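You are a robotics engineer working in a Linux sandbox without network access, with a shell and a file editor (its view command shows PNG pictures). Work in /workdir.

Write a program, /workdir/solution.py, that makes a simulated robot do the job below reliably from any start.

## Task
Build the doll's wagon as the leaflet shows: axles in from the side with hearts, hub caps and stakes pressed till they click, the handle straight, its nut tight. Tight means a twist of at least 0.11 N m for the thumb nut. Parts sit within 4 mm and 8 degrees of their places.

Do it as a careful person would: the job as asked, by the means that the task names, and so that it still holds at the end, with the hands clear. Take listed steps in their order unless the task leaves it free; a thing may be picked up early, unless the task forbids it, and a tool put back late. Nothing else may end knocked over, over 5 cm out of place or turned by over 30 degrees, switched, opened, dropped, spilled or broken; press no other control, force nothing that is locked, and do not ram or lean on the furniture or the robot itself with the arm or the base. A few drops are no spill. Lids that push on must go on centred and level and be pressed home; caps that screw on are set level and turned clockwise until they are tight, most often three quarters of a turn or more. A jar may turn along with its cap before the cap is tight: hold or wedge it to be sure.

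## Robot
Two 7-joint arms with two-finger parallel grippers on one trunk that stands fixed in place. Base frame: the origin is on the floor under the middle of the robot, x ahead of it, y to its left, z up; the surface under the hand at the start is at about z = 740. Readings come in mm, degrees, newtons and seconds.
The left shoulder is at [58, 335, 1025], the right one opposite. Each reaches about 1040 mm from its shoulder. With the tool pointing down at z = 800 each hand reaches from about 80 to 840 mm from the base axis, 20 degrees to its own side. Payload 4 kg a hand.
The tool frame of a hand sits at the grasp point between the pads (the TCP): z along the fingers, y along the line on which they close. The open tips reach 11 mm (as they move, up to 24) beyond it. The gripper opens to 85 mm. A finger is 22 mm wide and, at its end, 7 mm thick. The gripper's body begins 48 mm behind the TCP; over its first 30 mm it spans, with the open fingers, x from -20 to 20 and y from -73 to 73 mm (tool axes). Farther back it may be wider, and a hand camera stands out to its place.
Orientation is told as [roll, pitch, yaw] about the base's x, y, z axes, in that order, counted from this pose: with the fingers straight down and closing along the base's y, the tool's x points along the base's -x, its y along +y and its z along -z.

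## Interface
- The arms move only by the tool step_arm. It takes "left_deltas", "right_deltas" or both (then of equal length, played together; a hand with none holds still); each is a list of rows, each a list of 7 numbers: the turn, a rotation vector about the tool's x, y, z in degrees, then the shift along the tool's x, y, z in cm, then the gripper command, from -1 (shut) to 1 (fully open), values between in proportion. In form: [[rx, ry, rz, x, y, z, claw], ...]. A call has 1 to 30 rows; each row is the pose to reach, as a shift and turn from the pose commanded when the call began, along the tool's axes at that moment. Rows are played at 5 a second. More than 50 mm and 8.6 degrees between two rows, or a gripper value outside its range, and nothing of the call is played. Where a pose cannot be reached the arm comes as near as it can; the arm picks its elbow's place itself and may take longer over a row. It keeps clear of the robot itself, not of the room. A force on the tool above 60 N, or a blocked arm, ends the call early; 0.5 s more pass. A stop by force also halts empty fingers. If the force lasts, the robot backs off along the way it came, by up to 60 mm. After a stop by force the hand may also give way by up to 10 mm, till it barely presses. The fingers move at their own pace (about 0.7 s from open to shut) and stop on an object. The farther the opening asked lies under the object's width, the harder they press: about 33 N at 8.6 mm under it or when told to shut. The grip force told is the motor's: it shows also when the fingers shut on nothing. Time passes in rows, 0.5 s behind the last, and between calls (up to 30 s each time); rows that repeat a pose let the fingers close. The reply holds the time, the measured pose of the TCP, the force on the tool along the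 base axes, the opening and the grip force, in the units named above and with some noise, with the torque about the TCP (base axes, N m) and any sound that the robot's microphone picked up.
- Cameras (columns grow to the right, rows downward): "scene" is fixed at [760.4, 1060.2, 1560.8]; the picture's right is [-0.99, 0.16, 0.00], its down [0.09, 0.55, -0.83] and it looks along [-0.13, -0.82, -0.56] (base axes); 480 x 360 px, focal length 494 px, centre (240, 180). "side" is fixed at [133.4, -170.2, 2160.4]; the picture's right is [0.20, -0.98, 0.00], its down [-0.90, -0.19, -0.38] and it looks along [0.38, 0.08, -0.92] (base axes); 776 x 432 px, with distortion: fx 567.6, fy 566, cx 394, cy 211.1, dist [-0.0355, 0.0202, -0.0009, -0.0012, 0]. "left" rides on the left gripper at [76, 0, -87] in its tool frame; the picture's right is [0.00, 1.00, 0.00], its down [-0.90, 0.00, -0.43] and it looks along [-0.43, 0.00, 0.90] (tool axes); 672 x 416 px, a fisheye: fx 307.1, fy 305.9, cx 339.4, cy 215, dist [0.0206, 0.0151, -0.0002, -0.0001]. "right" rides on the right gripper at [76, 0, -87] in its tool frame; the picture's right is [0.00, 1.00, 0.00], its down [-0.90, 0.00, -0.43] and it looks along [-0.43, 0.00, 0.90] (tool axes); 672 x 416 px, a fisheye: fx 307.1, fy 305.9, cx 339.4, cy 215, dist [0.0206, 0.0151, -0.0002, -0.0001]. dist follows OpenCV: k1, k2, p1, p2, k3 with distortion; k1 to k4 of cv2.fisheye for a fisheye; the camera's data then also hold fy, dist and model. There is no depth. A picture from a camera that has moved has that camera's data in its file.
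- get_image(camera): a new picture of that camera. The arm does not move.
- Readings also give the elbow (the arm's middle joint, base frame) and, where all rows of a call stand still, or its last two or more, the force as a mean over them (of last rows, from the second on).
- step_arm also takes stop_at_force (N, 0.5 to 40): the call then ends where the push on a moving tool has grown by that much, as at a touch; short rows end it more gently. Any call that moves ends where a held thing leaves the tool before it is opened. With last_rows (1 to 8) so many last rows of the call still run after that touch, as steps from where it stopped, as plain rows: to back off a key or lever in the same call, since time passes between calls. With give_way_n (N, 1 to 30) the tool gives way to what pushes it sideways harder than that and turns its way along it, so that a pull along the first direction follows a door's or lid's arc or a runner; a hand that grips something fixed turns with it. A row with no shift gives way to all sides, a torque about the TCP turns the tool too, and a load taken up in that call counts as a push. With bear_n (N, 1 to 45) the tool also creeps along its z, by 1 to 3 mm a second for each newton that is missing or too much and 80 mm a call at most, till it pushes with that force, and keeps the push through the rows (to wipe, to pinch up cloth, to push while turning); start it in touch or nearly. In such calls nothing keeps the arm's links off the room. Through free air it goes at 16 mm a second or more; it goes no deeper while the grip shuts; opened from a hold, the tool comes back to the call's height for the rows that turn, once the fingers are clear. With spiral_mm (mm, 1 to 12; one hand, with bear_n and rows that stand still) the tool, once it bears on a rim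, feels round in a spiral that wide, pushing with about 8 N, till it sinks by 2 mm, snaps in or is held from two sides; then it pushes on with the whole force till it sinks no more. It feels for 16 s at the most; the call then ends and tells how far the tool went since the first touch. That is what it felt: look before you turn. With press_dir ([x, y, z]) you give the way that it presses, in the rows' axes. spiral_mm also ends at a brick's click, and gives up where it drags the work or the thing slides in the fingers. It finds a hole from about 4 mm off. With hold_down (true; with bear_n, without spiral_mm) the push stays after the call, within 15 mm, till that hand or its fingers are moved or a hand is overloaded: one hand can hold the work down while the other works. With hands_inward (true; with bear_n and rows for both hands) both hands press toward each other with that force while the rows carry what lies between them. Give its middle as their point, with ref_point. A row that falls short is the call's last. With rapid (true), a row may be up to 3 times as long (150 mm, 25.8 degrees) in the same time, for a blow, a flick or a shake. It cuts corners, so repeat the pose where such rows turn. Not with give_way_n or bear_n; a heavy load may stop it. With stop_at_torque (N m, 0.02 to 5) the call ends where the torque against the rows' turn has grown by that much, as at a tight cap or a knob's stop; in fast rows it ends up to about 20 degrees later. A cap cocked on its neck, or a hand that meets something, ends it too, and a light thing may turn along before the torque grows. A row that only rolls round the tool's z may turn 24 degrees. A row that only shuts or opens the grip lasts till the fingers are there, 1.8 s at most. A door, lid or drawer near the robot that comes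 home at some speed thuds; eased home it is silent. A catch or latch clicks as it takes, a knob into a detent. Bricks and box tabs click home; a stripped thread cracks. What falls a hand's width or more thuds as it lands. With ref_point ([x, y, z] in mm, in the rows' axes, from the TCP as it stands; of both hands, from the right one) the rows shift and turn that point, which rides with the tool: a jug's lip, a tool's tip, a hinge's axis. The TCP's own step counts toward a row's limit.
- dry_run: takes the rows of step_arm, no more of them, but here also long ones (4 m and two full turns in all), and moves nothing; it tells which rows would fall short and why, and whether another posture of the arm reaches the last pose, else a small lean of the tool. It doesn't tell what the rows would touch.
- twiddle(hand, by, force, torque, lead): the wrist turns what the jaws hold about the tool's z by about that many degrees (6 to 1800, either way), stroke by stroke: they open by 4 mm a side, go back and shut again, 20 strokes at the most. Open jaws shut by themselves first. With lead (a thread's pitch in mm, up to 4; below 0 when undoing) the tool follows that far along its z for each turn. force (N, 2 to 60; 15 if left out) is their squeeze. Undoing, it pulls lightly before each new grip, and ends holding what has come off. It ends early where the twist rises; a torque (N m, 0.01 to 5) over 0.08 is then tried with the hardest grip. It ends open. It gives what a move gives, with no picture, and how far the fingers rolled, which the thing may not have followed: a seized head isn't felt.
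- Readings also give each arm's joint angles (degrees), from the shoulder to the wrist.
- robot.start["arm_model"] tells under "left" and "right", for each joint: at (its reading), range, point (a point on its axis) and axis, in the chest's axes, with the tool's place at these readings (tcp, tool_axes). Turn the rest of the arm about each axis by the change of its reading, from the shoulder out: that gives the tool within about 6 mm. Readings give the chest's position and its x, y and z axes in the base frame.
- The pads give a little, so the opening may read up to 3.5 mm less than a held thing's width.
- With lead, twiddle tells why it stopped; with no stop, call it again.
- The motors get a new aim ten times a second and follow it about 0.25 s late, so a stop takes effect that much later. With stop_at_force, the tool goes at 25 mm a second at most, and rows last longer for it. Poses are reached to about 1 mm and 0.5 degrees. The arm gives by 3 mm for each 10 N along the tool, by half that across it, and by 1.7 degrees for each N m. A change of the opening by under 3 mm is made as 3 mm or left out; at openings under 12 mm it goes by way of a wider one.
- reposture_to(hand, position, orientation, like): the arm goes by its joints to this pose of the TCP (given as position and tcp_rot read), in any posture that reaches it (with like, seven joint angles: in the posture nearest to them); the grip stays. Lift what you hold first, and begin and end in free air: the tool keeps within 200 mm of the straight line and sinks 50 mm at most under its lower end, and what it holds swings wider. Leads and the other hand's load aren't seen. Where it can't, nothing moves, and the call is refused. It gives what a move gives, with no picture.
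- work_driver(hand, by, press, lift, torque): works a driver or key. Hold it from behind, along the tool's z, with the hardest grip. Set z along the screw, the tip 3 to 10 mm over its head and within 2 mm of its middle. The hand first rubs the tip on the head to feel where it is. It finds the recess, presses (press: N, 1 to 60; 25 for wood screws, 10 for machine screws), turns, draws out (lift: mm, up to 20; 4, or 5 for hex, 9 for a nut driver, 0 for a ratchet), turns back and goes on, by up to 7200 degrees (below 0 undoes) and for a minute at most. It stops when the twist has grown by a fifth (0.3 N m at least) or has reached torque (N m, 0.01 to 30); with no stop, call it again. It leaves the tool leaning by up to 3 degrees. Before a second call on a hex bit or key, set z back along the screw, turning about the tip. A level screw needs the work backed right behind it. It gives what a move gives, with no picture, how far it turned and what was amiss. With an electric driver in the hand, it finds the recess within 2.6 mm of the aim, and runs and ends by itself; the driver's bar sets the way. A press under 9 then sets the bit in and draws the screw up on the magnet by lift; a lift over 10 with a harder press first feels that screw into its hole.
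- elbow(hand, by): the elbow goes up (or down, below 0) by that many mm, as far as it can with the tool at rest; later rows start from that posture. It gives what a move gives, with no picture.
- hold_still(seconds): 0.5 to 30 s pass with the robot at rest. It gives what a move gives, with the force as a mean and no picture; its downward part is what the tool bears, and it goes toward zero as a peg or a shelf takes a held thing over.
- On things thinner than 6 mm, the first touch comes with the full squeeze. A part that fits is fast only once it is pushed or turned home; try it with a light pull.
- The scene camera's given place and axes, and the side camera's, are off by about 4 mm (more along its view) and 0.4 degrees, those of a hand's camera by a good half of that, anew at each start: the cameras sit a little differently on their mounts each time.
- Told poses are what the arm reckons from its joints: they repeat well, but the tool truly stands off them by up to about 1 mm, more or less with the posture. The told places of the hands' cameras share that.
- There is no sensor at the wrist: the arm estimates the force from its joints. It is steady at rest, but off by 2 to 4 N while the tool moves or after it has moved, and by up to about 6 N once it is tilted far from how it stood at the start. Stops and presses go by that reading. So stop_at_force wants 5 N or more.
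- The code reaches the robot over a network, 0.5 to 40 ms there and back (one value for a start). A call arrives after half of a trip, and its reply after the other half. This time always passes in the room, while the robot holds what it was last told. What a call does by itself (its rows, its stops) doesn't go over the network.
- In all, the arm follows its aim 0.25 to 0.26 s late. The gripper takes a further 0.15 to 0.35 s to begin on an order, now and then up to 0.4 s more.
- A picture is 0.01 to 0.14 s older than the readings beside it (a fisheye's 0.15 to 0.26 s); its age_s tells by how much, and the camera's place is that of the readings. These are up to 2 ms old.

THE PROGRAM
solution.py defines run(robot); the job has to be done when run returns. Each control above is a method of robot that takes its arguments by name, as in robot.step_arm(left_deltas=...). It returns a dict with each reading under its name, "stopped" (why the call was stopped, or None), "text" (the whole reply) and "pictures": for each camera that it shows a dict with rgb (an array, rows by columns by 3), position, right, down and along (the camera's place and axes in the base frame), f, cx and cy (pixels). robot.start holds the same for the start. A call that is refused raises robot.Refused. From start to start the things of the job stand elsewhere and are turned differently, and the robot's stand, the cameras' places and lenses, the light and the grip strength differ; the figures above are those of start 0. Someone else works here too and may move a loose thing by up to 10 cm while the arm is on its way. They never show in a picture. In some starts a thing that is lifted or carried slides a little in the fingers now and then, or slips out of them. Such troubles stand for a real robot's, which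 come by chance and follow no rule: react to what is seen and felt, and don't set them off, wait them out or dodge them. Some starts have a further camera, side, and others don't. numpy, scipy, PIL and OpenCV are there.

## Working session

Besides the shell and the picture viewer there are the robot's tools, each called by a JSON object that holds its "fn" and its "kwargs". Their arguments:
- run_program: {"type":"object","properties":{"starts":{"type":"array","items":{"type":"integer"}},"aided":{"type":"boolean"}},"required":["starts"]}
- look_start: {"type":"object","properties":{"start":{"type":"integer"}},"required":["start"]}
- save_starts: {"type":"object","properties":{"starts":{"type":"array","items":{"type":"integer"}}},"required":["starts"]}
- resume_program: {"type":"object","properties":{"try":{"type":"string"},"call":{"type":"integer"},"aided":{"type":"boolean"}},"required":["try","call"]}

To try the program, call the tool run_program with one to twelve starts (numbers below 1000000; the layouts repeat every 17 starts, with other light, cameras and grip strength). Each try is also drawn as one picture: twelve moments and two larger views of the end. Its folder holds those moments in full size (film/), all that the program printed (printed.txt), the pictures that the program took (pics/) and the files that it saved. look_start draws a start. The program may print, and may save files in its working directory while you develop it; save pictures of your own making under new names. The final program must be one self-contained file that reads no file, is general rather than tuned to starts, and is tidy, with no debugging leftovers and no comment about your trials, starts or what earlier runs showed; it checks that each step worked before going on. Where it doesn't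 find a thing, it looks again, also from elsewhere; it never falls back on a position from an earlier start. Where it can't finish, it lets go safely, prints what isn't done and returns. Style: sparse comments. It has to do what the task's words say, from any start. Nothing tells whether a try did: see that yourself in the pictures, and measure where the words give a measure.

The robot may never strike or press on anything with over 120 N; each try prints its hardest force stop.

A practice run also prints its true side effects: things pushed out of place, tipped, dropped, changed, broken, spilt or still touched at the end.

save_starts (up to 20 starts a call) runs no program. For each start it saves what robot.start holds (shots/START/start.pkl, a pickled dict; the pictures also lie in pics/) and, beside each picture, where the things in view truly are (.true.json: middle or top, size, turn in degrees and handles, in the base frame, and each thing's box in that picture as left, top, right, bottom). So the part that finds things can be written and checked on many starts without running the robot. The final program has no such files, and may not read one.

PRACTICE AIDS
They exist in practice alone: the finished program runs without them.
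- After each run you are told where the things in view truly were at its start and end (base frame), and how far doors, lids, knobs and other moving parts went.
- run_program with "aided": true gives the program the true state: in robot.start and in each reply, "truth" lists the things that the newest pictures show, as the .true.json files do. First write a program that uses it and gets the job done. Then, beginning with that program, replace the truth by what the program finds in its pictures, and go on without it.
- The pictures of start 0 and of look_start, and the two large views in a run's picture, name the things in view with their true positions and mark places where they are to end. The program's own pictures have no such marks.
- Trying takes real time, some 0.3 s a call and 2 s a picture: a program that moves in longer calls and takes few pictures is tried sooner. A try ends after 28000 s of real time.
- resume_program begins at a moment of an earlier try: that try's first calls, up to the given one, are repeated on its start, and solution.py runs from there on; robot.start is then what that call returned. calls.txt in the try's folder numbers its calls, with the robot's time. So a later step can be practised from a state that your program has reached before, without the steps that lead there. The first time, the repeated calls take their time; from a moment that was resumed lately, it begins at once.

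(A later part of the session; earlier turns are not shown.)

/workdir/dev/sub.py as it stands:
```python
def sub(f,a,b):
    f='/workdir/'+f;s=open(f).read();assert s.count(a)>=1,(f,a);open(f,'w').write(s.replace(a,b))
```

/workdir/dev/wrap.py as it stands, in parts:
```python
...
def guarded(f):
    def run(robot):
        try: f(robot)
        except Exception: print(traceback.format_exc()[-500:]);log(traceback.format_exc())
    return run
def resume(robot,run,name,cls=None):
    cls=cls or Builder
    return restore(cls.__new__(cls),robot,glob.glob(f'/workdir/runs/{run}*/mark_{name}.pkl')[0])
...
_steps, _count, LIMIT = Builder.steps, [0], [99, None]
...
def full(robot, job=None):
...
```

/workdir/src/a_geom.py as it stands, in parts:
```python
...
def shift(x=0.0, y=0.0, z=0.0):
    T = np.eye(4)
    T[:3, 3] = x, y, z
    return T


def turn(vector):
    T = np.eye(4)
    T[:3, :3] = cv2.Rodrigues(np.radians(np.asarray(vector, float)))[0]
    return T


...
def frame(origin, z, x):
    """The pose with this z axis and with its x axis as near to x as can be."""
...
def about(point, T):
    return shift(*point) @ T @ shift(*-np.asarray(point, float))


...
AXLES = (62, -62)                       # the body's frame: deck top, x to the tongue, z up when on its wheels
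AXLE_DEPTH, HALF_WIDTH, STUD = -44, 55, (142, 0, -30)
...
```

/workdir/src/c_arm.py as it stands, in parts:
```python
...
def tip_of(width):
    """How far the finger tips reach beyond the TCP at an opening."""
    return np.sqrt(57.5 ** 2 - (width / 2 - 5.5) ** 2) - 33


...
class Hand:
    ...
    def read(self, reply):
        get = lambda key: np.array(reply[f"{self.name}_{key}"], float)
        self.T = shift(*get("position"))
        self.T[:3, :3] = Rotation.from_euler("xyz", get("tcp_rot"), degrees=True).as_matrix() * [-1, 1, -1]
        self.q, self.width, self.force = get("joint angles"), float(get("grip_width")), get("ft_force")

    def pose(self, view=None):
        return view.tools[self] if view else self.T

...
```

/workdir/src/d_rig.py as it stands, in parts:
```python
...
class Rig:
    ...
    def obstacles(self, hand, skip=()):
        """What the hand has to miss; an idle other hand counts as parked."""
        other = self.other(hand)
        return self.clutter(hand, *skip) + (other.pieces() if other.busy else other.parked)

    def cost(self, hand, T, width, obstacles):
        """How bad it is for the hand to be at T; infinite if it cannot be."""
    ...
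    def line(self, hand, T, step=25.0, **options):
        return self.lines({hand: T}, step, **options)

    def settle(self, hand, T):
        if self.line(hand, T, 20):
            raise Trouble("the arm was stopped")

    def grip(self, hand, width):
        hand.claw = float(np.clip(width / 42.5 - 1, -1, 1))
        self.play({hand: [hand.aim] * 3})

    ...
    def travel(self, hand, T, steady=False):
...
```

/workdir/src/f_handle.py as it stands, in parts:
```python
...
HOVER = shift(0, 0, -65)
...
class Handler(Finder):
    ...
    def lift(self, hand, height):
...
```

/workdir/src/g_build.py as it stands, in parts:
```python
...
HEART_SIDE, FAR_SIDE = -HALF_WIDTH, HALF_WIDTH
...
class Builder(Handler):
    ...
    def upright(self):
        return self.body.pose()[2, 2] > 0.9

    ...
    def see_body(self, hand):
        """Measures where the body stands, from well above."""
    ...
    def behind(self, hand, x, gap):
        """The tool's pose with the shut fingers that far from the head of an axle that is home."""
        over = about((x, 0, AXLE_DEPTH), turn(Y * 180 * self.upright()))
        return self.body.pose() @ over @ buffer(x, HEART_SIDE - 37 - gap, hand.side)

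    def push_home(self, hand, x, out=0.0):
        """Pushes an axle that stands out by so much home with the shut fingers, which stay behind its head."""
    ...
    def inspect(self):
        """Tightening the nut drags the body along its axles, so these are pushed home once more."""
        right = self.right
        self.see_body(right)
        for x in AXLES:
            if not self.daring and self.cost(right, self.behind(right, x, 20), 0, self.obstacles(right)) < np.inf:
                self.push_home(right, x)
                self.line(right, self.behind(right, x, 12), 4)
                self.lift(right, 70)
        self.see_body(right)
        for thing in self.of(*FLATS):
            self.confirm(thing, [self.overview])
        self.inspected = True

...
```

```bash
cd /workdir; cat src/a_geom.py; cat dev/t_play.py; ls runs | tail -20
```

```text
"""Builds the doll's wagon with two arms and their hand cameras. Lengths in mm, angles in degrees."""
import contextlib
import itertools

import cv2
import numpy as np
from scipy.spatial import ConvexHull
from scipy.spatial.transform import Rotation

TABLE = 740.0
X, Y, Z = np.eye(3)
inv, norm = np.linalg.inv, np.linalg.norm


class Trouble(Exception):
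    """A step did not work."""


class NoWay(Trouble):
    """No path was found, and nothing has moved."""


# ---------------------------------------------------------------- poses

def shift(x=0.0, y=0.0, z=0.0):
    T = np.eye(4)
    T[:3, 3] = x, y, z
    return T


def turn(vector):
    T = np.eye(4)
    T[:3, :3] = cv2.Rodrigues(np.radians(np.asarray(vector, float)))[0]
    return T


def turn_of(T):
    return Rotation.from_matrix(T[:3, :3]).as_rotvec(degrees=True)


def unit(v):
    return v / (norm(v, axis=-1, keepdims=True) + 1e-12)


def frame(origin, z, x):
    """The pose with this z axis and with its x axis as near to x as can be."""
    T = shift(*origin)
    T[:3, 2] = unit(np.asarray(z, float))
    T[:3, 1] = unit(np.cross(T[:3, 2], x))
    T[:3, 0] = np.cross(T[:3, 1], T[:3, 2])
    return T


def put(T, points):
    return np.asarray(points, float) @ T[:3, :3].T + T[:3, 3]


def about(point, T):
    return shift(*point) @ T @ shift(*-np.asarray(point, float))


def level(x, y, yaw, z=TABLE):
    return shift(x, y, z) @ turn(Z * yaw)


def heading(v):
    return np.degrees(np.arctan2(v[1], v[0]))


def angle(a, b):
    return np.degrees(np.arccos(np.clip(unit(a) @ unit(b), -1, 1)))


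def wrap(degrees):
    return (degrees + 180) % 360 - 180


def between(A, B, s):
    D = inv(A) @ B
    return A @ shift(*D[:3, 3] * s) @ turn(turn_of(D) * s)


# ---------------------------------------------------------------- shapes

class Solid:
    """A convex piece. Paint (a hole, a disc) is only seen, never touched."""

    def __init__(self, points, colour=None, paint=False):
        points = np.asarray(points, float)
        hull = ConvexHull(points)
        self.colour, self.paint = colour, paint
        self.corners = points[hull.vertices]
        self.planes = hull.equations[np.unique(hull.equations.round(3), axis=0, return_index=True)[1]]
        self.centre = (points.min(0) + points.max(0)) / 2
        self.radius = norm(points - self.centre, axis=1).max()
        step = max(5.0, self.radius / 9)
        edges = {tuple(sorted(e)) for t in hull.simplices for e in itertools.combinations(t, 2)}
        skin = np.vstack([np.linspace(points[i], points[j], int(norm(points[i] - points[j]) / step) + 2)
                          for i, j in sorted(edges)])
        skin = skin[np.argsort(-norm(skin - self.centre, axis=1), kind="stable")]
        self.skin = skin[np.unique(np.round((skin - self.centre) / step), axis=0, return_index=True)[1]]

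    def distance(self, points):
        return (points @ self.planes[:, :3].T + self.planes[:, 3]).max(-1)


def box(xs, ys, zs, colour=None, bevel=0.0):
    corners = np.array(list(itertools.product(xs, ys, zs)), float)
    inward = np.sign(corners.mean(0) - corners) * bevel
    return Solid(np.vstack([corners + inward * (1 - e) for e in np.eye(3)]), colour)


def lathe(profile, colour=None, at=np.eye(4), sides=24, **more):
    """A solid round the z axis of `at`, from (z, radius) pairs."""
    a = np.arange(sides) * 2 * np.pi / sides
    return Solid(put(at, [(r * c, r * s, z) for z, r in profile for c, s in zip(np.cos(a), np.sin(a))]),
                 colour, **more)


def spot(point, normal, radius, colour="hole", proud=0.2):
    at = frame(point, normal, np.roll(normal, 1))
    return lathe([(proud - 0.05, radius), (proud, radius)], colour, at, paint=True)


def rail(length, colour):
    return [box((-length / 2, length / 2), (-11, 11), (0, 10), colour, 0.8)] + [
        spot((s * (length / 2 - 13), 0, z), n, 5.5) for s in (-1, 1) for z, n in ((10, Z), (0, -Z))]


AXLES = (62, -62)                       # the body's frame: deck top, x to the tongue, z up when on its wheels
AXLE_DEPTH, HALF_WIDTH, STUD = -44, 55, (142, 0, -30)
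CORNERS = [(-87, 42), (-87, -42), (87, 42), (87, -42)]
SHAFT = 151

# Axles, caps and stakes have their origin at the leading end and go in along their z.
SHAPES = {
    "body": [box((-100, 100), (-55, 55), (-10, 0), "red", 0.8), box((73, 172), (-12, 12), (-40, -30), "wood", 0.6),
             lathe([(0, 4), (23, 4)], "steel", shift(*STUD), 12)]
            + [box((x - 11, x + 11), (-55, 55), (-56, -10), "wood", 0.6) for x in AXLES]
            + [spot((x, s * 55, AXLE_DEPTH), s * Y, 3.5) for x in AXLES for s in (-1, 1)]
            + [spot((x, y, 0), Z, 3.7) for x, y in CORNERS],
    "wheel": [lathe([(-7, 26.5), (-5.5, 28), (5.5, 28), (7, 26.5)], "black", sides=32)]
             + [spot(s * 7 * Z, s * Z, 19.6, "yellow") for s in (-1, 1)]
             + [spot(s * 7 * Z, s * Z, 5, proud=0.4) for s in (-1, 1)],
    "axle": [lathe([(-SHAFT, 3), (-3, 3)], "pale", sides=16), lathe([(-3, 3), (-2, 3), (0, 1.5)], "pale", sides=16),
             lathe([(-SHAFT - 12, 8), (-SHAFT - 11, 9), (-SHAFT, 9)], "ivory")],
    "cap": [lathe([(-13, 7.3), (-11, 8.8), (0, 8.8)], "blue"), spot((0, 0, 0), Z, 3.7)],
    "stake": [lathe([(-9, 3.5), (-2, 3.5), (0, 1.8)], "wood", sides=16), lathe([(-21, 8.5), (-9, 8.5)], "wood"),
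              lathe([(-48, 3), (-46, 4.9), (-21, 4.9)], "wood", sides=16)],
    "long rail": rail(200, "white"),
    "short rail": rail(110, "blue"),
    "handle": [box((-11, 90), (-11, 11), (0, 9), "red", 0.8), box((87, 101), (-24, 24), (0, 9), "red", 1.2),
               spot((0, 0, 9), Z, 4.4), spot((0, 0, 0), -Z, 4.4)],
    "nut": [lathe([(0, 10.7), (1.5, 12.1), (12.5, 12.1), (14, 10.7)], "brass"), spot((0, 0, 14), Z, 4.6)],
    "rack": [box((-49, 49), (-74, 74), (0, 16), "brown")],
    "cradle": [box((-60, 60), (-40, 40), (0, 6), "brown")]
              + [box((x - 4.5, x + 4.5), (-40, 40), (6, 23), "brown") for x in (-45, 45)],
    "block": [box((-20, 20), (-80, 80), (0, 20), "brown")] + [spot((0, y, 20), Z, 3.7) for y in (-60, -20, 20, 60)],
}
exec(open('/workdir/dev/off.py').read())
import re,subprocess
for run in sys.argv[1:]:
  for d in sorted(glob.glob(f'/workdir/runs/{run}*')):
    r=os.path.basename(d);L=open(d+'/log.txt').read();out=[]
    for n,name in re.findall(r'^\[(\d+) \d+s\] STEP (.*)',L,re.M):
        if name not in('rear hub cap','rear left stake','left rail','last check'): continue
        n=int(n);job=load(f'{d}/mark_{n}.pkl',Builder)
        m=[int(x) for x in re.findall(r'^\[(\d+) \d+s\] fit#\d+ see_body',L,re.M) if int(x)>=n]
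        V=run_views(r,job,m[0],m[0]) if m else []
        if not V: continue
        job.match(job.body,V);s=name[:9]+':'
        for x in AXLES:
            for kind,y in(('cap',70),('wheel',62),('wheel',-62)):
                t=job.part(kind,bore(x,y))
                if not t: s+='   - ';continue
                q,sc=job.match(t,V,(1,5,1,1,1,1),6);s+=' %4.1f'%abs(put(t.T,t.centre)[1]) if q>.5 and sc>8 else '   ? '
            s+=' |'
        out.append(s)
    print(r);print('\n'.join(out))
045_start15
045_start16
045_start5
045_start9
046_start2000
046_start2001
046_start2002
046_start2003
046_start2004
046_start2005
046_start2006
046_start2007
047_start2006
047_start2008
047_start2009
047_start2010
047_start2011
047_start2012
047_start2013
047_start2014
```

```bash
cd /workdir; sed -n 283,300p src/g_build.py; ls runs/047_start2009 | head -60; grep -n "STEP" runs/047_start2009/log.txt | tail -8; tail -50 runs/047_start2009/calls.txt | cut -c1-200
```

```text
        axle.move_to(body)
        wheel.move_to(body)
        self.let_go(left)
        axle.T, wheel.T = bore(x, HEART_SIDE - 14 + SHAFT), bore(x, HEART_SIDE - 7) @ shift(-1.5)
        self.push_home(left, x, SHAFT - 14 - depth)
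        self.lift(left, 60)
        left.busy = False
        self.let_go(right)
        self.see_body(right)
        for part in (axle, wheel):
            self.confirm(part, [self.overview])

    def behind(self, hand, x, gap):
        """The tool's pose with the shut fingers that far from the head of an axle that is home."""
        over = about((x, 0, AXLE_DEPTH), turn(Y * 180 * self.upright()))
        return self.body.pose() @ over @ buffer(x, HEART_SIDE - 37 - gap, hand.side)

    def push_home(self, hand, x, out=0.0):
calls.txt
film
film.png
fits
log.txt
mark_1006.pkl
mark_1044.pkl
mark_1090.pkl
mark_1131.pkl
mark_1170.pkl
mark_1225.pkl
mark_1357.pkl
mark_221.pkl
mark_323.pkl
mark_388.pkl
mark_428.pkl
mark_486.pkl
mark_538.pkl
mark_630.pkl
mark_672.pkl
mark_724.pkl
mark_73.pkl
mark_783.pkl
mark_852.pkl
mark_908.pkl
mark_933.pkl
mark_961.pkl
mark_survey.pkl
pics
printed.txt
solution.py
views.pkl
975:[961 1763s] STEP right rail
1021:[1006 1842s] STEP left rail
1060:[1044 1908s] STEP rear rail
1107:[1090 1978s] STEP front rail
1151:[1131 2037s] STEP front rail
1191:[1170 2099s] STEP handle
1247:[1225 2200s] STEP thumb nut
1377:[1357 2653s] STEP last check
1347 2608.2 s twiddle
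1348 2611.5 s step_arm
1349 2618.9 s twiddle
1350 2622.0 s step_arm
1351 2629.4 s twiddle
1352 2632.8 s step_arm
1353 2647.2 s twiddle
1354 2648.3 s step_arm
1355 2650.2 s step_arm
1356 2651.7 s step_arm
1357 2653.4 s step_arm
1358 2655.5 s step_arm
1359 2657.2 s step_arm
1360 2658.2 s hold_still
1361 2658.2 s get_image
1362 2662.4 s step_arm
1363 2666.2 s step_arm
1364 2670.7 s reposture_to
1365 2672.6 s step_arm
1366 2674.1 s step_arm
1367 2675.6 s step_arm
1368 2677.3 s step_arm
1369 2679.1 s step_arm
1370 2680.8 s step_arm
1371 2682.5 s step_arm
1372 2684.8 s step_arm
1373 2685.9 s step_arm
1374 2687.2 s step_arm
1375 2688.6 s step_arm
1376 2690.3 s step_arm
1377 2692.0 s step_arm
1378 2693.7 s step_arm
1379 2695.4 s step_arm
1380 2697.5 s step_arm
1381 2699.3 s step_arm
1382 2700.8 s step_arm
1383 2701.8 s hold_still
1384 2701.8 s get_image
1385 2707.2 s step_arm
1386 2708.9 s step_arm
1387 2712.4 s step_arm
1388 2715.7 s step_arm
1389 2716.7 s hold_still
1390 2716.7 s get_image
1391 2720.0 s step_arm
1392 2723.0 s step_arm
1393 2725.0 s step_arm
1394 2727.5 s step_arm
1395 2728.5 s hold_still
1396 2728.5 s get_image
```

```bash
cd /workdir; cat src/f_handle.py
```

```text
# ---------------------------------------------------------------- handling

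HOVER = shift(0, 0, -65)
TILTS = (0, 15, -15, 25, -30, 35, 45, 53, 60)
SQUARE, ASKEW = (0, 180), (30, -30, 150, 210, 50, -50, 130, 230)
LEVEL = (140, 180, 180)

# How each kind may be held: the point, the width there, how far under it the tips go, the turns of the closing
# line from its y axis and, if the hold will do to fit it, the least, best and most angle from its z to the tool's.
HOLDS = {
    "wheel": [((0, 0, -6), 56, depth, [0], (40, 90, 95)) for depth in (9, 5)],
    "axle": [((0, 0, z), 6, depth, [0], (57, 68, 92)) for depth in (10, 5.5) for z in (-90, -112)],
    "cap": [((0, 0, -6.5), 17.6, 5.2, [0], (33, 45, 55))],
    "stake": [((0, 0, -15), 17, 6, [0], None), ((0, 0, -34), 9.8, 4.6, [0], (36, 45, 55)),
              ((0, 0, -15), 17, 2.5, [0], None), ((0, 0, -24), 48, 4.5, (90, 270), None)],
    "long rail": [((x, 0, 5), 22, 3.3, SQUARE, LEVEL) for x in (0, 25, -25)]
                 + [((x, 0, 5), 22, 3.3, SQUARE + ASKEW, None) for x in (0, 55, -55)],
    "short rail": [((0, 0, 5), 22, 3.3, SQUARE, LEVEL)] + [((x, 0, 5), 22, 3.3, SQUARE + ASKEW, None) for x in (0, 35, -35)],
    "handle": [((x, 0, 4.5), 22, 2.8, SQUARE + ASKEW, None) for x in (50, 20)]
              + [((2, 0, 4.5), 22, 2.8, SQUARE, LEVEL), ((94, 0, 4.5), 48, 2.8, SQUARE, None)],
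    "nut": [((0, 0, 7), 24.2, 5, [0], None), ((0, 0, 7), 24.2, 0, [0], (177, 180, 180))],
}
ROLLS = {"axle": (0, 10, -10, 20, -20), "wheel": (0, 12, -12)}
TIP_UP = shift(25) @ about((0, 0, -18), turn(Y * 14))
DETOURS = {"axle": [shift(0, 0, -50), TIP_UP]}
FITTERS = {"wheel": ["left"], "axle": ["left"], "cap": ["left"], "handle": ["left"], "nut": ["right"]}


class Grip:
    """Where the tool is, in a thing's frame, when the finger tips reach `beyond` past a point of it."""

    def __init__(self, point, along, camera, width, beyond, spare=14, aside=0.0):
        self.T = self.held = frame(point, along, camera) @ shift(aside, 0, beyond - tip_of(width))
        self.width, self.opening, self.twin, self.penalty = width, min(width + spare, 85), np.eye(4), 0.0

    def stages(self):
        """Openings, with the tool's pose for each. The tips sink as they close, so to sweep a flat thing
        square the hand starts low and rises."""
        if self.held is self.T:
            return [(self.opening, self.T)]
        widths = np.linspace(self.opening, self.width, 5)
        return [(w, self.T @ shift(0, 0, tip_of(self.width) - tip_of(to))) for w, to in zip(widths, widths[1:])]


def leaning(down, toward, tilt):
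    """The tool's z and x with the camera toward `toward` and that side tilted up."""
    c, s = np.cos(np.radians(tilt)), np.sin(np.radians(tilt))
    return c * down + s * toward, c * toward - s * down


def pinch(pose, point, width, depth, skew, tilt, spare):
    """A grip with a level closing line whose lowest corner is `depth` under the point."""
    c, s = np.cos(np.radians(tilt)), abs(np.sin(np.radians(tilt)))
    aside = np.clip(11 - depth * s, 0, 11) * min(1, abs(tilt) / 30)
    toward = spin(Z, skew) @ unit(np.cross(Z, pose[:3, 1]))
    along, camera = leaning(-Z, toward, tilt) @ pose[:3, :3]
    return Grip(point, along, camera, width, (depth - (11 - aside) * s) / c, spare, aside * np.sign(tilt))


def twins(kind, T):
    """The poses that a thing cannot be told from T in; a round thing's have their y axis level."""
    if kind in FLATS:
        return [T] if kind == "handle" else [T, T @ turn(Z * 180)]
    poses = [T] + {"wheel": [T @ OVER], "nut": [T @ shift(0, 0, 14) @ OVER]}.get(kind, [])
    if abs(T[2, 2]) > 0.9:
        return [frame(P[:3, 3], P[:3, 2], spin(Z, a)[0]) for P in poses for a in range(0, 360, 15)]
    return [frame(P[:3, 3], P[:3, 2], s * Z) for P in poses for s in (1, -1)]


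def grips(kind, T, fitting):
    """The grips on a thing that lies at T; with `fitting`, only those that will do to fit it."""
    for pose in twins(kind, T)[:1 if kind in FLATS else None]:
        holds = [hold for hold in HOLDS[kind] if hold[-1] or not fitting]
        for rank, (point, width, depth, skews, slants) in enumerate(holds):
            depth = min(depth, put(pose, point)[2] - TABLE - 1.4)
            for skew, tilt, tight, roll in itertools.product(skews, TILTS, (False, True), ROLLS.get(kind, [0])):
                askew = skew in ASKEW
                spare = (7 if tight else 14) + (8 if width > 50 else 0) + (abs(wrap(2 * skew)) / 2.7 if askew else 0)
                if depth < 0 or fitting and askew:
                    continue
                grip = pinch(pose, point, width, depth, skew, tilt, spare)
                grip.twin = inv(T) @ pose @ turn(Z * roll)
                grip.penalty = 0.2 * rank + 0.6 * tight + 1.5 * askew + abs(roll) / 25
                slant = angle(grip.T[:3, 2], Z)
                if askew:
                    grip.held = pinch(pose, point, width, depth, 180 * round(skew / 180), tilt, spare).T
                if not fitting or slants[0] <= slant <= slants[2]:
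                    grip.penalty += abs(slant - slants[1]) / 40 if fitting else abs(tilt) / 60
                    yield grip


class Handler(Finder):
    """Takes things, puts them down and keeps the work place clear."""

    def __init__(self, robot):
        super().__init__(robot)
        self.zones, self.daring, self.dice = {}, 0.0, np.random.default_rng(1)

    def loose(self, *kinds):
        return [t for t in self.of(*kinds) if t.on is None and not t.lost]

    def fitters(self, kind):
        return [h for h in self.hands if h.name in FITTERS.get(kind, [h.name])]

    def stance(self, hand, T, opening, obstacles, bound=np.inf):
        """The cost of coming to T along the tool and leaving so."""
        cost = self.cost(hand, T, opening, obstacles)
        return cost + self.cost(hand, T @ HOVER, opening, obstacles) if cost < bound else np.inf

    def takes(self, thing, hands, options, where=None, more=()):
        """The (cost, hand, grip) by which a thing can be taken where it is, or at `where`."""
        start = thing.pose() if where is None else where
        own = [(s, start @ inv(thing.pose()) @ P) for t in self.load(thing) for s, P in t.pieces()]
        around = {hand: self.obstacles(hand, [thing]) + own + list(more) for hand in hands}
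        for grip in sorted(options, key=lambda g: g.penalty):
            for hand in hands:
                cost = grip.penalty + self.stance(hand, start @ grip.twin @ grip.stages()[0][1], grip.opening, around[hand])
                if cost < np.inf:
                    yield cost + self.daring * self.dice.random(), hand, grip

    def ease(self, thing, where, more=()):
        """What it costs to take a thing from a place so that it can be fitted."""
        takes = self.takes(thing, self.fitters(thing.kind), grips(thing.kind, where, True), where, more)
        return min((take[0] for take in itertools.islice(takes, 4)), default=8)

    def plan(self, thing, takes, goals, crowd=()):
        """The best (cost, hand, grip, goal) to bring a thing to one of the goals, or None."""
        best, known = (np.inf,), {}
        around = {hand: self.obstacles(hand, [thing]) + list(crowd) for hand in self.hands}
        for cost, hand, grip in sorted(takes, key=lambda take: take[0]):
            for goal in goals if cost < best[0] else ():
                T = goal @ grip.held
                key = hand, grip.opening, *np.round(T[:3] * [20, 20, 20, 1]).ravel()
                if key not in known:
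                    known[key] = self.stance(hand, T, grip.opening, around[hand], best[0] - cost)
                    known[key] += self.daring * self.dice.random() + 0.8 * max(hand.side * T[1, 2], 0)
                    if any(hand.posture(goal @ P @ grip.held, 1)[1] >= 1 for P in DETOURS.get(thing.kind, [])):
                        known[key] = np.inf
                if cost + known[key] < best[0]:
                    best = cost + known[key], hand, grip, goal
        return best if best[0] < np.inf else None

    def reach(self, hand, thing, grip, give=FLAT):
        """Brings the open fingers round a thing, by sight, and shuts them."""
        self.grip(hand, max(grip.opening, 55))
        self.travel(hand, thing.pose() @ grip.T @ HOVER)
        view, before = self.look(hand), thing.middle()
        if not thing.rides(self.body) and self.has_moved(self.body, [view]):
            self.body.lost = True
            raise Trouble("the wagon is not where it was")
        if not self.check(thing, [view], give, least=0.55) or norm(thing.middle() - before) > 7:
            thing.lost = thing.on is None
            raise Trouble(f"the {thing.kind} is not where it was")
        for stage, (opening, place) in enumerate(grip.stages()):
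            T = thing.pose() @ place
            self.grip(hand, opening)
            if stage == 0:
                self.settle(hand, T @ shift(0, 0, -35))
            if self.line(hand, T, 10, stop_at_force=12) and norm(hand.T[:3, 3] - T[:3, 3]) > 3:
                thing.lost = thing.on is None
                raise Trouble(f"the fingers met something at the {thing.kind}")
        self.grip(hand, 0)
        if not -4.5 < hand.width - grip.width < (3 if grip.held is grip.T else 20):
            self.grip(hand, grip.opening)
            thing.lost = thing.on is None
            raise Trouble(f"the fingers missed the {thing.kind}")

    def take(self, hand, thing, grip, lift=True):
        for rider in self.load(thing):
            rider.T = inv(grip.twin) @ rider.T if rider.on is thing else rider.T
        thing.T = thing.T @ grip.twin
        self.reach(hand, thing, grip)
        error = inv(hand.T) @ thing.pose() @ grip.T
        thing.on, thing.propped = hand, False
        thing.T = shift(error[0, 3], 0, error[2, 3]) @ turn(Y * turn_of(error)[1]) @ inv(grip.held)
        hand.opening, hand.held = grip.opening, grip.held
        if lift:
            self.lift(hand, 60)

    def lift(self, hand, height):
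        def fine(T):
            q, strain = hand.posture(T)
            return strain < 1 and separation(hand.pieces(T, q=q), self.other(hand).pieces(), 15) >= 15

        above = shift(0, 0, height) @ hand.aim
        if not fine(above):
            self.settle(hand, shift(0, 0, 20) @ hand.aim)
            drawn_in = (self.raised(hand, above, 0) or [above])[0]
            above = drawn_in if fine(drawn_in) else hand.aim @ shift(0, 0, 20 - height)
        if self.line(hand, above, 15):
            raise Trouble("stopped while lifting")
        hand.free = hand.aim

    def let_go(self, hand, back=HOVER):
        self.grip(hand, hand.opening)
        self.line(hand, hand.aim @ back)
        hand.busy, hand.free = False, hand.aim

    def set_down(self, hand, thing, goal):
        T = goal @ inv(thing.T)
        self.travel(hand, shift(0, 0, 45) @ T, steady=thing is self.body or len(self.load(thing)) > 1)
        self.line(hand, shift(0, 0, 8) @ T, 10, stop_at_force=12)
        self.line(hand, shift(0, 0, -1) @ T, 4, stop_at_force=8)
        thing.on, thing.T = None, goal
        self.let_go(hand)
        self.grip(hand, max(hand.opening, 55))
        thing.lost = not self.check(thing, [self.look(hand)], least=0.55)
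        if thing.lost:
            self.locate(thing)

    def spots(self, thing, movers):
        """Poses on the table, outside the work zones, where a thing has room; the best first."""
        cell, corner = 4.0, np.array([100, self.middle - 700])
        free = np.ones((250, 350), np.uint8)
        for solid, T in self.clutter(thing, *self.hands) + sum(self.zones.values(), []):
            cells = ((put(T, solid.corners)[:, :2] - corner) / cell).astype(np.int32)
            cv2.fillConvexPoly(free, cv2.convexHull(cells[:, ::-1].copy()), 0)
        room = cv2.distanceTransform(free, cv2.DIST_L2, 5) * cell
        grid = np.array(list(itertools.product(range(290, 760, 20), self.middle + np.arange(-480, 500, 20))))
        spans = [np.min([abs(norm(grid - h.shoulder[:2], axis=1) - 480) for h in hands], 0)
                 for hands in (movers, self.fitters(thing.kind))]
        far = sum(np.maximum(span - 130, 0) / 100 + 9 * (span > 250) for span in spans)
        far = far + norm(grid - thing.middle()[:2], axis=1) / 600
        options = []
        laden = int(len(self.load(thing)) > 1)
        shape = np.vstack([put(inv(thing.pose()) @ T, s.skin) for t in self.load(thing) for s, T in t.pieces()])
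        for rank, (lie, _, yaws) in enumerate(LIES[thing.kind][laden:2 if laden or thing.kind == "cap" else 1]):
            for yaw in range(0, 360, 30) if len(yaws) > 1 else [0]:
                skin = put(turn(Z * yaw) @ lie, shape)[::3, :2]
                gap = room[tuple(((grid[:, None] + skin - corner) / cell).astype(int).T)].min(0)
                score = far + 12 / np.minimum(gap + 0.1, 45) + 9 * (gap < 16) + 0.3 * self.dice.random(len(grid))
                options += [(score[i] + 0.1 * rank, level(*grid[i], yaw) @ lie) for i in np.argsort(score)[:12] if score[i] < 9]
        return [T for _, T in sorted(options, key=lambda option: option[0])]

    def place_for(self, thing, takes):
        """The plan to put a thing where it is out of the way and easy to take for fitting, or None."""
        zones = sum(self.zones.values(), [])
        takes = sorted(takes, key=lambda take: take[0])[:12]
        best = np.inf, None
        for rank, spot in enumerate(self.spots(thing, {hand for _, hand, _ in takes}) if takes else []):
            if best[0] < 1.2 + rank / 15 + self.daring or rank > 70:
                break
            ease = self.ease(thing, spot, zones)
            choice = ease < best[0] and self.plan(thing, takes, twins(thing.kind, spot))
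            if choice and ease + (choice[0] - takes[0][0]) / 2 < best[0]:
                best = ease + (choice[0] - takes[0][0]) / 2, choice
        return best[1]

    def move_aside(self, thing):
        """Moves a thing to a better place or, where it is hemmed in, one of its neighbours."""
        near = {t: separation(t.pieces(), thing.pieces(), 70) for t in self.loose(*HOLDS) if t is not thing}
        neighbours = sorted((t for t in near if near[t] < 70 and t.kind not in ("wheel", "axle")), key=near.get)
        for mover in self.burden(thing) + [thing] + neighbours:
            if mover is thing or self.daring or not self.burden(mover):
                takes = list(self.takes(mover, self.idle(), grips(mover.kind, mover.pose(), False)))
                choice = self.place_for(mover, takes)
                if choice:
                    _, hand, grip, goal = choice
                    self.take(hand, mover, grip)
                    return self.set_down(hand, mover, goal)
        thing.lost = True
        raise Trouble(f"the {thing.kind} cannot be taken")

    def burden(self, thing):
        """The things that lean on a flat one."""
        return [t for t in self.loose(*HOLDS) if thing.kind in FLATS and t.propped and t is not thing
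                and separation(t.pieces(), thing.pieces(), 4) < 4]

    def clear(self, zone):
        for _ in range(20):
            inside = [t for t in self.loose("stake", "cap", "nut", *FLATS) if separation(t.pieces(), zone, 0) < 0]
            if not inside:
                return
            self.move_aside(min(inside, key=lambda t: t.kind in FLATS))
        raise Trouble("the work place cannot be cleared")

    def choose(self, things, goals, crowd=()):
        """The best (thing, hand, grip, goal) for fitting one of the things, or None."""
        plans = {t: self.plan(t, self.takes(t, self.fitters(t.kind), grips(t.kind, t.pose(), True)), goals, crowd)
                 for t in things if t.kind in ("axle", "wheel") or not t.propped and not self.burden(t)}
        thing = min(filter(plans.get, plans), key=lambda t: plans[t][0], default=None)
        return thing and (thing, *plans[thing][1:])

    def fetch(self, kind, goals, crowd=(), among=None):
        """Takes a thing of a kind so that it can be brought to one of the goals; returns hand, thing and goal."""
        for _ in range(5):
            things = sorted(among or self.loose(kind), key=lambda t: (t.propped, len(self.burden(t))))
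            choice = self.choose(things, goals, crowd)
            if choice:
                thing, hand, grip, goal = choice
                self.take(hand, thing, grip)
                return hand, thing, goal
            if things:
                self.move_aside(things[self.dice.integers(len(things)) if self.daring else 0])
        raise Trouble(f"no {kind} can be brought to its place")

    def drop_off(self, hand, thing):
        """Puts down what a hand still holds: at a free place if it can, else straight down."""
        grip = Grip((0, 0, 0), Z, X, 0, 0, hand.opening)
        grip.held = inv(thing.T)
        choice = thing is not self.body and self.place_for(thing, [(0, hand, grip)])
        if choice and not self.daring > 2:
            return self.set_down(hand, thing, choice[3])
        self.line(hand, shift(0, 0, TABLE + 25 - hand.T[2, 3]) @ hand.aim, 8, stop_at_force=8)
        self.lose(hand)
        self.let_go(hand)

    def free_hands(self, keep=()):
        for hand in self.hands:
            if not self.load(hand) and hand.claw == -1 and hand.width > 1.5:
                self.grip(hand, min(hand.width + 14, 85))
            if norm(hand.T[:3, 3] - hand.free[:3, 3]) > 5 and not self.body.rides(hand):
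                self.line(hand, hand.free, 12)
            hand.busy = False
        for thing in self.things:
            if thing.on in self.hands and thing not in keep:
                self.drop_off(thing.on, thing)
```

```bash
cd /workdir; cat dev/y1.py; echo ----; cat dev/wrap.py; ls dev; cat build.sh; cat src/z_run.py
```

```text
LIMIT[:] = 6, None
run = guarded(full)
----


# ================= development wrapper
import sys, pickle, time, traceback, os, glob
np.set_printoptions(precision=1, suppress=True, linewidth=200)
_log = open('log.txt', 'w', buffering=1)
_N = [0, 0.0, 0]
def log(*a): print(f'[{_N[0]} {_N[1]:.0f}s]', *a, file=_log)
def _show(T): return f'{T[:3,3]} z{(T[:3,2]*57.3)} x{(T[:3,0]*57.3)}'
_call = Rig.call
def _logged(self, control, **k):
    _N[0] += 1
    try: r = _call(self, control, **k)
    except Exception as e:
        log('   REFUSED', control, e); raise
    if control != 'get_image':
        _N[1] = r['time']
        n = k.get('hand') or ('left' if 'left_deltas' in k else 'right' if 'right_deltas' in k else None)
        if n:
            h = self.left if n == 'left' else self.right
            extra = {a: np.round(b, 2).tolist() if not isinstance(b, str) else b for a, b in k.items() if a not in ('hand', 'position', 'orientation', 'like') and 'deltas' not in a}
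            known = set(self.__dict__.setdefault('_keys', list(r)))
            more = {a: b for a, b in r.items() if a not in known and 'joints allow' not in a and 'mean force' not in a}
            log('   ', control[:5], n[0], len(k.get(n + '_deltas', ())), h.T[:3, 3], 'w', round(h.width, 1), 'F', h.force, 'q', h.q.round().astype(int), extra or '', more or '', r['stopped'] or '')
    elif 'truth' in r: _truth[:] = r['truth']['things'] if isinstance(r['truth'], dict) else r['truth']
    self.reply = r
    return r
Rig.call = _logged
def _draw(v, things, others):
    U = []
    for t in things:
        P, out, tg, found, idx = v.edges(t, others, 2)
        uv = v.project(put(t.pose(v), P)); U.append(np.c_[uv, found & (abs(tg - (uv * out).sum(1)) < 1.3)])
    U = np.vstack(U); im = cv2.resize(np.clip(v.rgb[..., ::-1] * 190, 0, 255).astype(np.uint8), None, fx=2, fy=2, interpolation=cv2.INTER_CUBIC)
    for x, y, ok in U: cv2.circle(im, (int((x + .5) * 32 - 8), int((y + .5) * 32 - 8)), 14, (0, 255, 0) if ok else (255, 0, 255), -1, cv2.LINE_AA, 4)
    return im[::-1, ::-1]
def _on(t): return getattr(t.on, 'name', getattr(t.on, 'kind', '-'))
_match, _check, _recognise = Finder.match, Finder.check, Finder.recognise
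_last = [0, None]
def _m(self, thing, views, *a, **k):
    r = _match(self, thing, views, *a, **k); _last[:] = r[0], thing.T; _scores.append((*r, thing.T)); del _scores[1:-2]
    return r
_in_hand = Builder.in_hand
def _ih(self, thing, views, target):
    B, C, e = thing.T, target.middle(), _err(self, thing); _scores.clear()
    try: _in_hand(self, thing, views, target)
    finally:
        _shot(self, thing, views, thing.T); (q0, s0, T0), (q1, s1, T1) = _scores[0], _scores[-2]
        log(f'fit#{_N[2]} in_hand', thing.kind, len(views), 'SLID' if s1 - s0 >= 9 else 'snug', 'final', (thing.T - B)[:3, 3], f'q={q0:.2f}/{q1:.2f} gain {s1 - s0:.0f} snug', (T0 - B)[:3, 3], 'slid', (T1 - B)[:3, 3], round(turn_of(T1 @ inv(B))[1], 1), 'was', e.split(' tilt')[0], 'now', _err(self, thing))
_scores = []
Builder.in_hand = _ih
def _shot(self, thing, views, T):
    _N[2] += 1; os.makedirs('fits', exist_ok=True); keep, thing.T = thing.T, T
    for i, v in enumerate(views[:2]): cv2.imwrite(f'fits/{_N[2]:03d}_{i}.jpg', _draw(v, [thing], self.scene()))
    thing.T = keep
def _c(self, thing, views, *a, **k):
    B = thing.T; r = _check(self, thing, views, *a, **k); T = _last[1]; _shot(self, thing, views, T)
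    log(f'fit#{_N[2]}', sys._getframe(1).f_code.co_name, thing.kind, 'on', _on(thing), f'q={_last[0]:.2f}', 'ok' if r else 'FAIL', 'moved', put(T, thing.centre) - put(B, thing.centre), turn_of(T @ inv(B)), _err(self, thing))
    return r
def _r(self, thing, views, *a, **k):
    B = thing.middle(); r = _recognise(self, thing, views, *a, **k)
    if views: _shot(self, thing, views, thing.T)
    log(f'fit#{_N[2]}', 'recognise', thing.kind, 'ok' if r else 'FAIL', 'propped' * bool(thing.propped), 'moved', thing.middle() - B, 'at', thing.middle(), _err(self, thing))
    return r
_doubt = Finder.doubt
def _d(self, thing, views):
    B = thing.T; r = _doubt(self, thing, views); T = _last[1]; _shot(self, thing, views, T)
    log(f'fit#{_N[2]}', 'doubt', thing.kind, f'q={_last[0]:.2f}', 'FAIL' if r else 'ok', 'moved', put(T, thing.centre) - put(B, thing.centre), turn_of(T @ inv(B)), _err(self, thing))
    return r
Finder.match, Finder.check, Finder.recognise, Finder.doubt = _m, _c, _r, _d
_NAMES = {'stake': 'corner stake', 'body': 'doll wagon body', 'cap': 'hub cap', 'long rail': 'long side rail', 'short rail': 'short end rail', 'axle': 'wagon axle', 'handle': 'wagon handle', 'wheel': 'wagon wheel', 'nut': 'thumb nut'}
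_truth = []
def _err(job, thing):
    c = [t for t in _truth if t['name'] == _NAMES.get(thing.kind)]
    if not c: return ''
    t = min(c, key=lambda t: norm(t['centre'] - thing.middle()))
    return f"true-{(t['centre'] - thing.middle()).round().astype(int)}" + (f" yaw{wrap(t['yaw'] - heading(thing.pose()[:3, 0])):.1f}" if thing.kind in ('body', *FLATS) else '') + f" tilt{t['tilt']}"
def mark(job, name):
    d = {k: v for k, v in job.__dict__.items() if k not in ('robot', 'reply')}; d['overview'] = None
    log('MARK', name, 'real', round(time.time() - _t0), 'cpu', round(time.process_time()))
    class P(pickle.Pickler):
        def persistent_id(s, o):
            if isinstance(o, Solid):
                for k, v in SHAPES.items():
                    if o in v: return ('s', k, v.index(o))
                return None
            if isinstance(o, type) and o in (Thing, Hand, Solid): return ('c', o.__name__)
            if isinstance(o, list):
                for k, v in SHAPES.items():
                    if o is v: return ('l', k)
        def reducer_override(s, o):
            if type(o) in (Thing, Hand, Solid): return object.__new__, (type(o),), o.__dict__
            return NotImplemented
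    with open(f'mark_{name}.pkl', 'wb') as f: P(f).dump((d, _N))
def restore(job, robot, path):
    class U(pickle.Unpickler):
        def persistent_load(s, p): return globals()[p[1]] if p[0] == 'c' else SHAPES[p[1]] if p[0] == 'l' else SHAPES[p[1]][p[2]]
    d, n = U(open(path, 'rb')).load(); job.__dict__.update(d); job.robot = robot; _N[:] = n
    for h in job.hands: h.__dict__.setdefault('wall', job.middle + WALL if h.side < 0 else -np.inf)
    for h in job.hands: h.aim = getattr(h, 'aim', h.T)
    return job
_t0 = time.time()
def guarded(f):
    def run(robot):
        try: f(robot)
        except Exception: print(traceback.format_exc()[-500:]);log(traceback.format_exc())
    return run
def resume(robot,run,name,cls=None):
    cls=cls or Builder
    return restore(cls.__new__(cls),robot,glob.glob(f'/workdir/runs/{run}*/mark_{name}.pkl')[0])
import hashlib
_vf=open('views.pkl','wb');_vinit=View.__init__
def _vlogged(self,hand,picture,hands):
    _vinit(self,hand,picture,hands)
    pickle.dump(dict(n=_N[0],hand=hand.name,pic={k:v for k,v in picture.items() if k!='rgb'},jpg=cv2.imencode('.jpg',np.asarray(picture['rgb']),[cv2.IMWRITE_JPEG_QUALITY,96,cv2.IMWRITE_JPEG_SAMPLING_FACTOR,cv2.IMWRITE_JPEG_SAMPLING_FACTOR_444])[1],hands={h.name:(h.T,h.q,h.width,h.mount,h.tint) for h in hands}),_vf);_vf.flush()
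View.__init__=_vlogged
_tinit = Trouble.__init__
def _tlogged(self, *a):
    _tinit(self, *a); log('TROUBLE', *a, [f'{f.name}:{f.lineno}' for f in traceback.extract_stack()[-6:-1]])
Trouble.__init__ = _tlogged
def _traced(cls, name):
    f = getattr(cls, name)
    def g(self, *a, **k):
        log('>', name, *[getattr(x, 'name', getattr(x, 'kind', '')) for x in a], *[x.middle() for x in a if isinstance(x, Thing)],
            *[f'slant {angle(x.T[:3,2],Z):.0f} at {x.T[:3,3]} open {x.opening:.0f} pen {x.penalty:.1f}' for x in a if isinstance(x, Grip)])
        return f(self, *a, **k)
    setattr(cls, name, g)
for _n in ('take', 'set_down', 'locate', 'tidy_up', 'insert', 'push_home', 'press', 'screw', 'present'): _traced(Builder, _n)
_steps, _count, LIMIT = Builder.steps, [0], [99, None]
class Halt(BaseException): pass
def _marked(self):
    for x in _steps(self):
        if sys._getframe(1).f_code.co_name == '<lambda>':
            _count[0] += 1; mark(self, f'{_N[0]}'); log('STEP', x[0])
            if x[0] == LIMIT[1] or self.__dict__.get('troubles', 0) > LIMIT[0]: raise Halt(x[0])
        yield x
Builder.steps = _marked
_tidy = Builder.tidy_up
def _tidied(self):
    self.troubles = self.__dict__.get('troubles', 0) + 1
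    if self.troubles > LIMIT[0]: raise Halt('troubles')
    _tidy(self)
Builder.tidy_up = _tidied
_attempt = Builder.attempt
def _att(action, *a):
    t = _attempt(action, *a)
    if t and not isinstance(t, Trouble): s = ''.join(traceback.format_exception(t)); log('TROUBLE EXC', s); print(s[-400:])
    return t
Builder.attempt = staticmethod(_att)
def verdict(job):
    seen = {}
    for h in job.hands:
        try: job.attempt(job.see_body, h)
        except Exception: continue
        for t in _truth: seen[t['name'], tuple(t['centre'])] = t
    body = next((t for t in seen.values() if 'body' in t['name']), None)
    if body:
        B = inv(level(*body['centre'][:2], body['yaw'], body['centre'][2]) @ shift(-36, 0, 28))
        for t in sorted(seen.values(), key=lambda t: t['name']): log('END', t['name'], put(B, t['centre']), round(wrap(t['yaw'] - body['yaw'])), t['tilt'])
def full(robot, job=None):
    try:
        if job is None:
            job = Builder(robot); job.survey(); mark(job, 'survey')
            for h in job.hands: D = inv(MOUNT) @ h.mount; log('mount', h.name, D[:3, 3], turn_of(D))
            job.choose_places(); log({k: (P[:2, 3], round(heading(P[:3, 0]))) for k, P in job.places.items()})
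        job.build(); print('left:', [x[0] for x in _steps(job)][:2], round(_N[1])); verdict(job)
    except Halt as e: print('halt', e, round(_N[1]))
ba.py
base0.py
cal.pkl
cal2.pkl
feat.py
fing.py
m2.py
m3.py
maps.py
meas.py
mock.py
off.py
sub.py
t1.py
t2.py
t3.py
t4.py
t5.py
t6.py
t7.py
t8.py
t9.py
t_axle.py
t_axle.sh
t_elbow.py
t_play.py
things0.pkl
things4.pkl
things9.pkl
wrap.py
x1.py
x2.py
x3.py
x4.py
x5.py
xlib.py
y1.py
y2.py
#!/bin/bash
cd /workdir
if [ -n "$1" ]; then cat src/[a-y]_*.py dev/wrap.py "$@" > solution.py; else cat src/[a-z]_*.py > solution.py; fi
python3 -m py_compile solution.py && wc -l solution.py


def run(robot):
    job = Builder(robot)
    trouble = job.attempt(job.survey) and job.attempt(job.survey) or job.attempt(job.choose_places)
    if trouble:
        print(f"Nothing is done: {trouble}.")
    else:
        job.build()
        job.attempt(job.free_hands)
        undone = [name for name, *_ in job.steps()]
        print(f"Not done: {', '.join(undone)}." if undone else "The wagon is built.")
    for hand in job.hands:
        job.attempt(job.park, hand)
```

```bash
cd /workdir; python3 - <<'E'
exec(open('dev/sub.py').read())
sub('src/g_build.py','''        """Tightening the nut drags the body along its axles, so these are pushed home once more."""
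        right = self.right
        self.see_body(right)
        for x in AXLES:
            if not self.daring and self.cost(right, self.behind(right, x, 20), 0, self.obstacles(right)) < np.inf:
                self.push_home(right, x)
                self.line(right, self.behind(right, x, 12), 4)
                self.lift(right, 70)
        self.see_body(right)
''','''        """Tightening the nut drags the body along its axles, so the wheels are nudged up against it again."""
        right = self.right
        self.see_body(right)
        for x in () if self.daring else AXLES:
            beside = self.body.pose() @ frame((x, FAR_SIDE + 39, AXLE_DEPTH + 14 + tip_of(0)), -Z, Y)
            if self.cost(right, beside, 0, self.obstacles(right)) < np.inf:
                self.grip(right, 0)
                self.travel(right, beside @ HOVER)
                self.settle(right, beside)
                self.line(right, beside @ shift(-18), 2, stop_at_force=8)
                self.line(right, beside, 4)
                self.lift(right, 70)
                self.see_body(right)
''')
sub('src/g_build.py','''        over = about((x, 0, AXLE_DEPTH), turn(Y * 180 * self.upright()))
        return self.body.pose() @ over @ buffer''','''        return self.body.pose() @ buffer''')
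E
cat > dev/y3.py <<'E'
LIMIT[:] = 6, None
def go(robot):
    job=resume(robot,'047_start2009','1357'); full(robot,job)
run = guarded(go)
E
./build.sh dev/y3.py; cat mk; W=200 timeout 500 ./mk 0 3
```

```text
2211 solution.py
#!/bin/bash
cd /workdir; rm -f /tmp/mk_*.txt
echo "$@" | tr ' ' '\n' | OMP_NUM_THREADS=1 xargs -P2 -I{} sh -c 'timeout 270 python3 -u dev/mock.py {} > /tmp/mk_{}.txt 2>&1'
for a in "$@"; do grep -v -E "^=====|HANDS 3" /tmp/mk_$a.txt | cut -c1-${W:-260} | uniq -c | sed 's/^ *1 //' | head -${H:-9}; done
{'axles': (490, -110, 0), 'wheels': (490, -150, 180), 'upright': (480, -160, 80)}
last check: HIT right wheel -5 ['attempt2037', 'inspect1967'] [0, 1] [417. -79. 804.]
last check: HIT right wheel -5 ['attempt2037', 'inspect1967'] [0, 1] [ 396. -201.  804.]
0 left 0 relays 6 sim 1898 cpu 51
{'axles': (490, -150, 10), 'wheels': (490, -130, 180), 'upright': (500, -140, 80)}
last check: HIT right wheel -5 ['attempt2037', 'inspect1967'] [0, 1] [437. -59. 804.]
last check: HIT right wheel -5 ['attempt2037', 'inspect1967'] [0, 1] [ 416. -181.  804.]
3 left 0 relays 4 sim 1928 cpu 37
```

{"fn": "resume_program", "kwargs": {"try": "047_start2009", "call": 1357, "aided": true}}

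```text
start 2009: the program ran to its end; ended at 2773 s after 77 calls; force stops 0; side effects: none; picture: runs/048_start2009/film.png
truly, at the start (base frame, mm): doll wagon body middle [605.0, 49.0, 768.0], turned 90.0 degrees; wagon axle middle [700.0, 372.0, 761.0], turned -175.0 degrees; wagon wheel middle [501.0, 398.0, 774.0], turned -103.0 degrees; wagon wheel middle [484.0, 320.0, 774.0], turned -103.0 degrees; wagon axle middle [744.0, 375.0, 761.0], turned -175.0 degrees; wagon wheel middle [556.0, 386.0, 774.0], turned -103.0 degrees; wagon wheel middle [538.0, 308.0, 774.0], turned -103.0 degrees; long side rail middle [540.0, -224.0, 745.0], turned 8.0 degrees; short end rail middle [651.0, -372.0, 745.0], turned -147.0 degrees; long side rail middle [554.0, -300.0, 745.0], turned 178.0 degrees; short end rail middle [706.0, -192.0, 745.0], turned 61.0 degrees; wagon handle middle [416.0, 49.0, 744.0], turned 29.0 degrees; hub cap middle [689.0, 163.0, 746.0], turned -18.0 degrees; hub cap middle [506.0, 198.0, 746.0], turned -82.0 degrees; corner stake middle [691.0, 228.0, 748.0], turned -6.0 degrees; corner stake middle [437.0, 180.0, 748.0], turned 131.0 degrees
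truly, at the end (base frame, mm): doll wagon body middle [512.0, -87.0, 782.0], turned 78.0 degrees; wagon axle middle [519.0, -62.0, 767.0], turned 78.0 degrees; wagon wheel middle [553.0, -196.0, 768.0], turned 78.0 degrees; wagon wheel middle [430.0, -169.0, 768.0], turned 77.0 degrees; wagon axle middle [494.0, -183.0, 767.0], turned 77.0 degrees; wagon wheel middle [578.0, -75.0, 768.0], turned 78.0 degrees; wagon wheel middle [455.0, -48.0, 768.0], turned -102.0 degrees; long side rail middle [545.0, -130.0, 827.0], turned 78.0 degrees; short end rail middle [488.0, -206.0, 837.0], turned -12.0 degrees; long side rail middle [465.0, -113.0, 827.0], turned 78.0 degrees; short end rail middle [524.0, -37.0, 837.0], turned -12.0 degrees; wagon handle middle [540.0, 58.0, 784.0], turned 80.0 degrees; hub cap middle [417.0, -166.0, 767.0], turned 77.0 degrees; hub cap middle [442.0, -46.0, 767.0], turned -102.0 degrees; corner stake middle [481.0, -28.0, 826.0], turned -26.0 degrees; corner stake middle [446.0, -199.0, 826.0], turned 62.0 degrees
left: [] 2747
```

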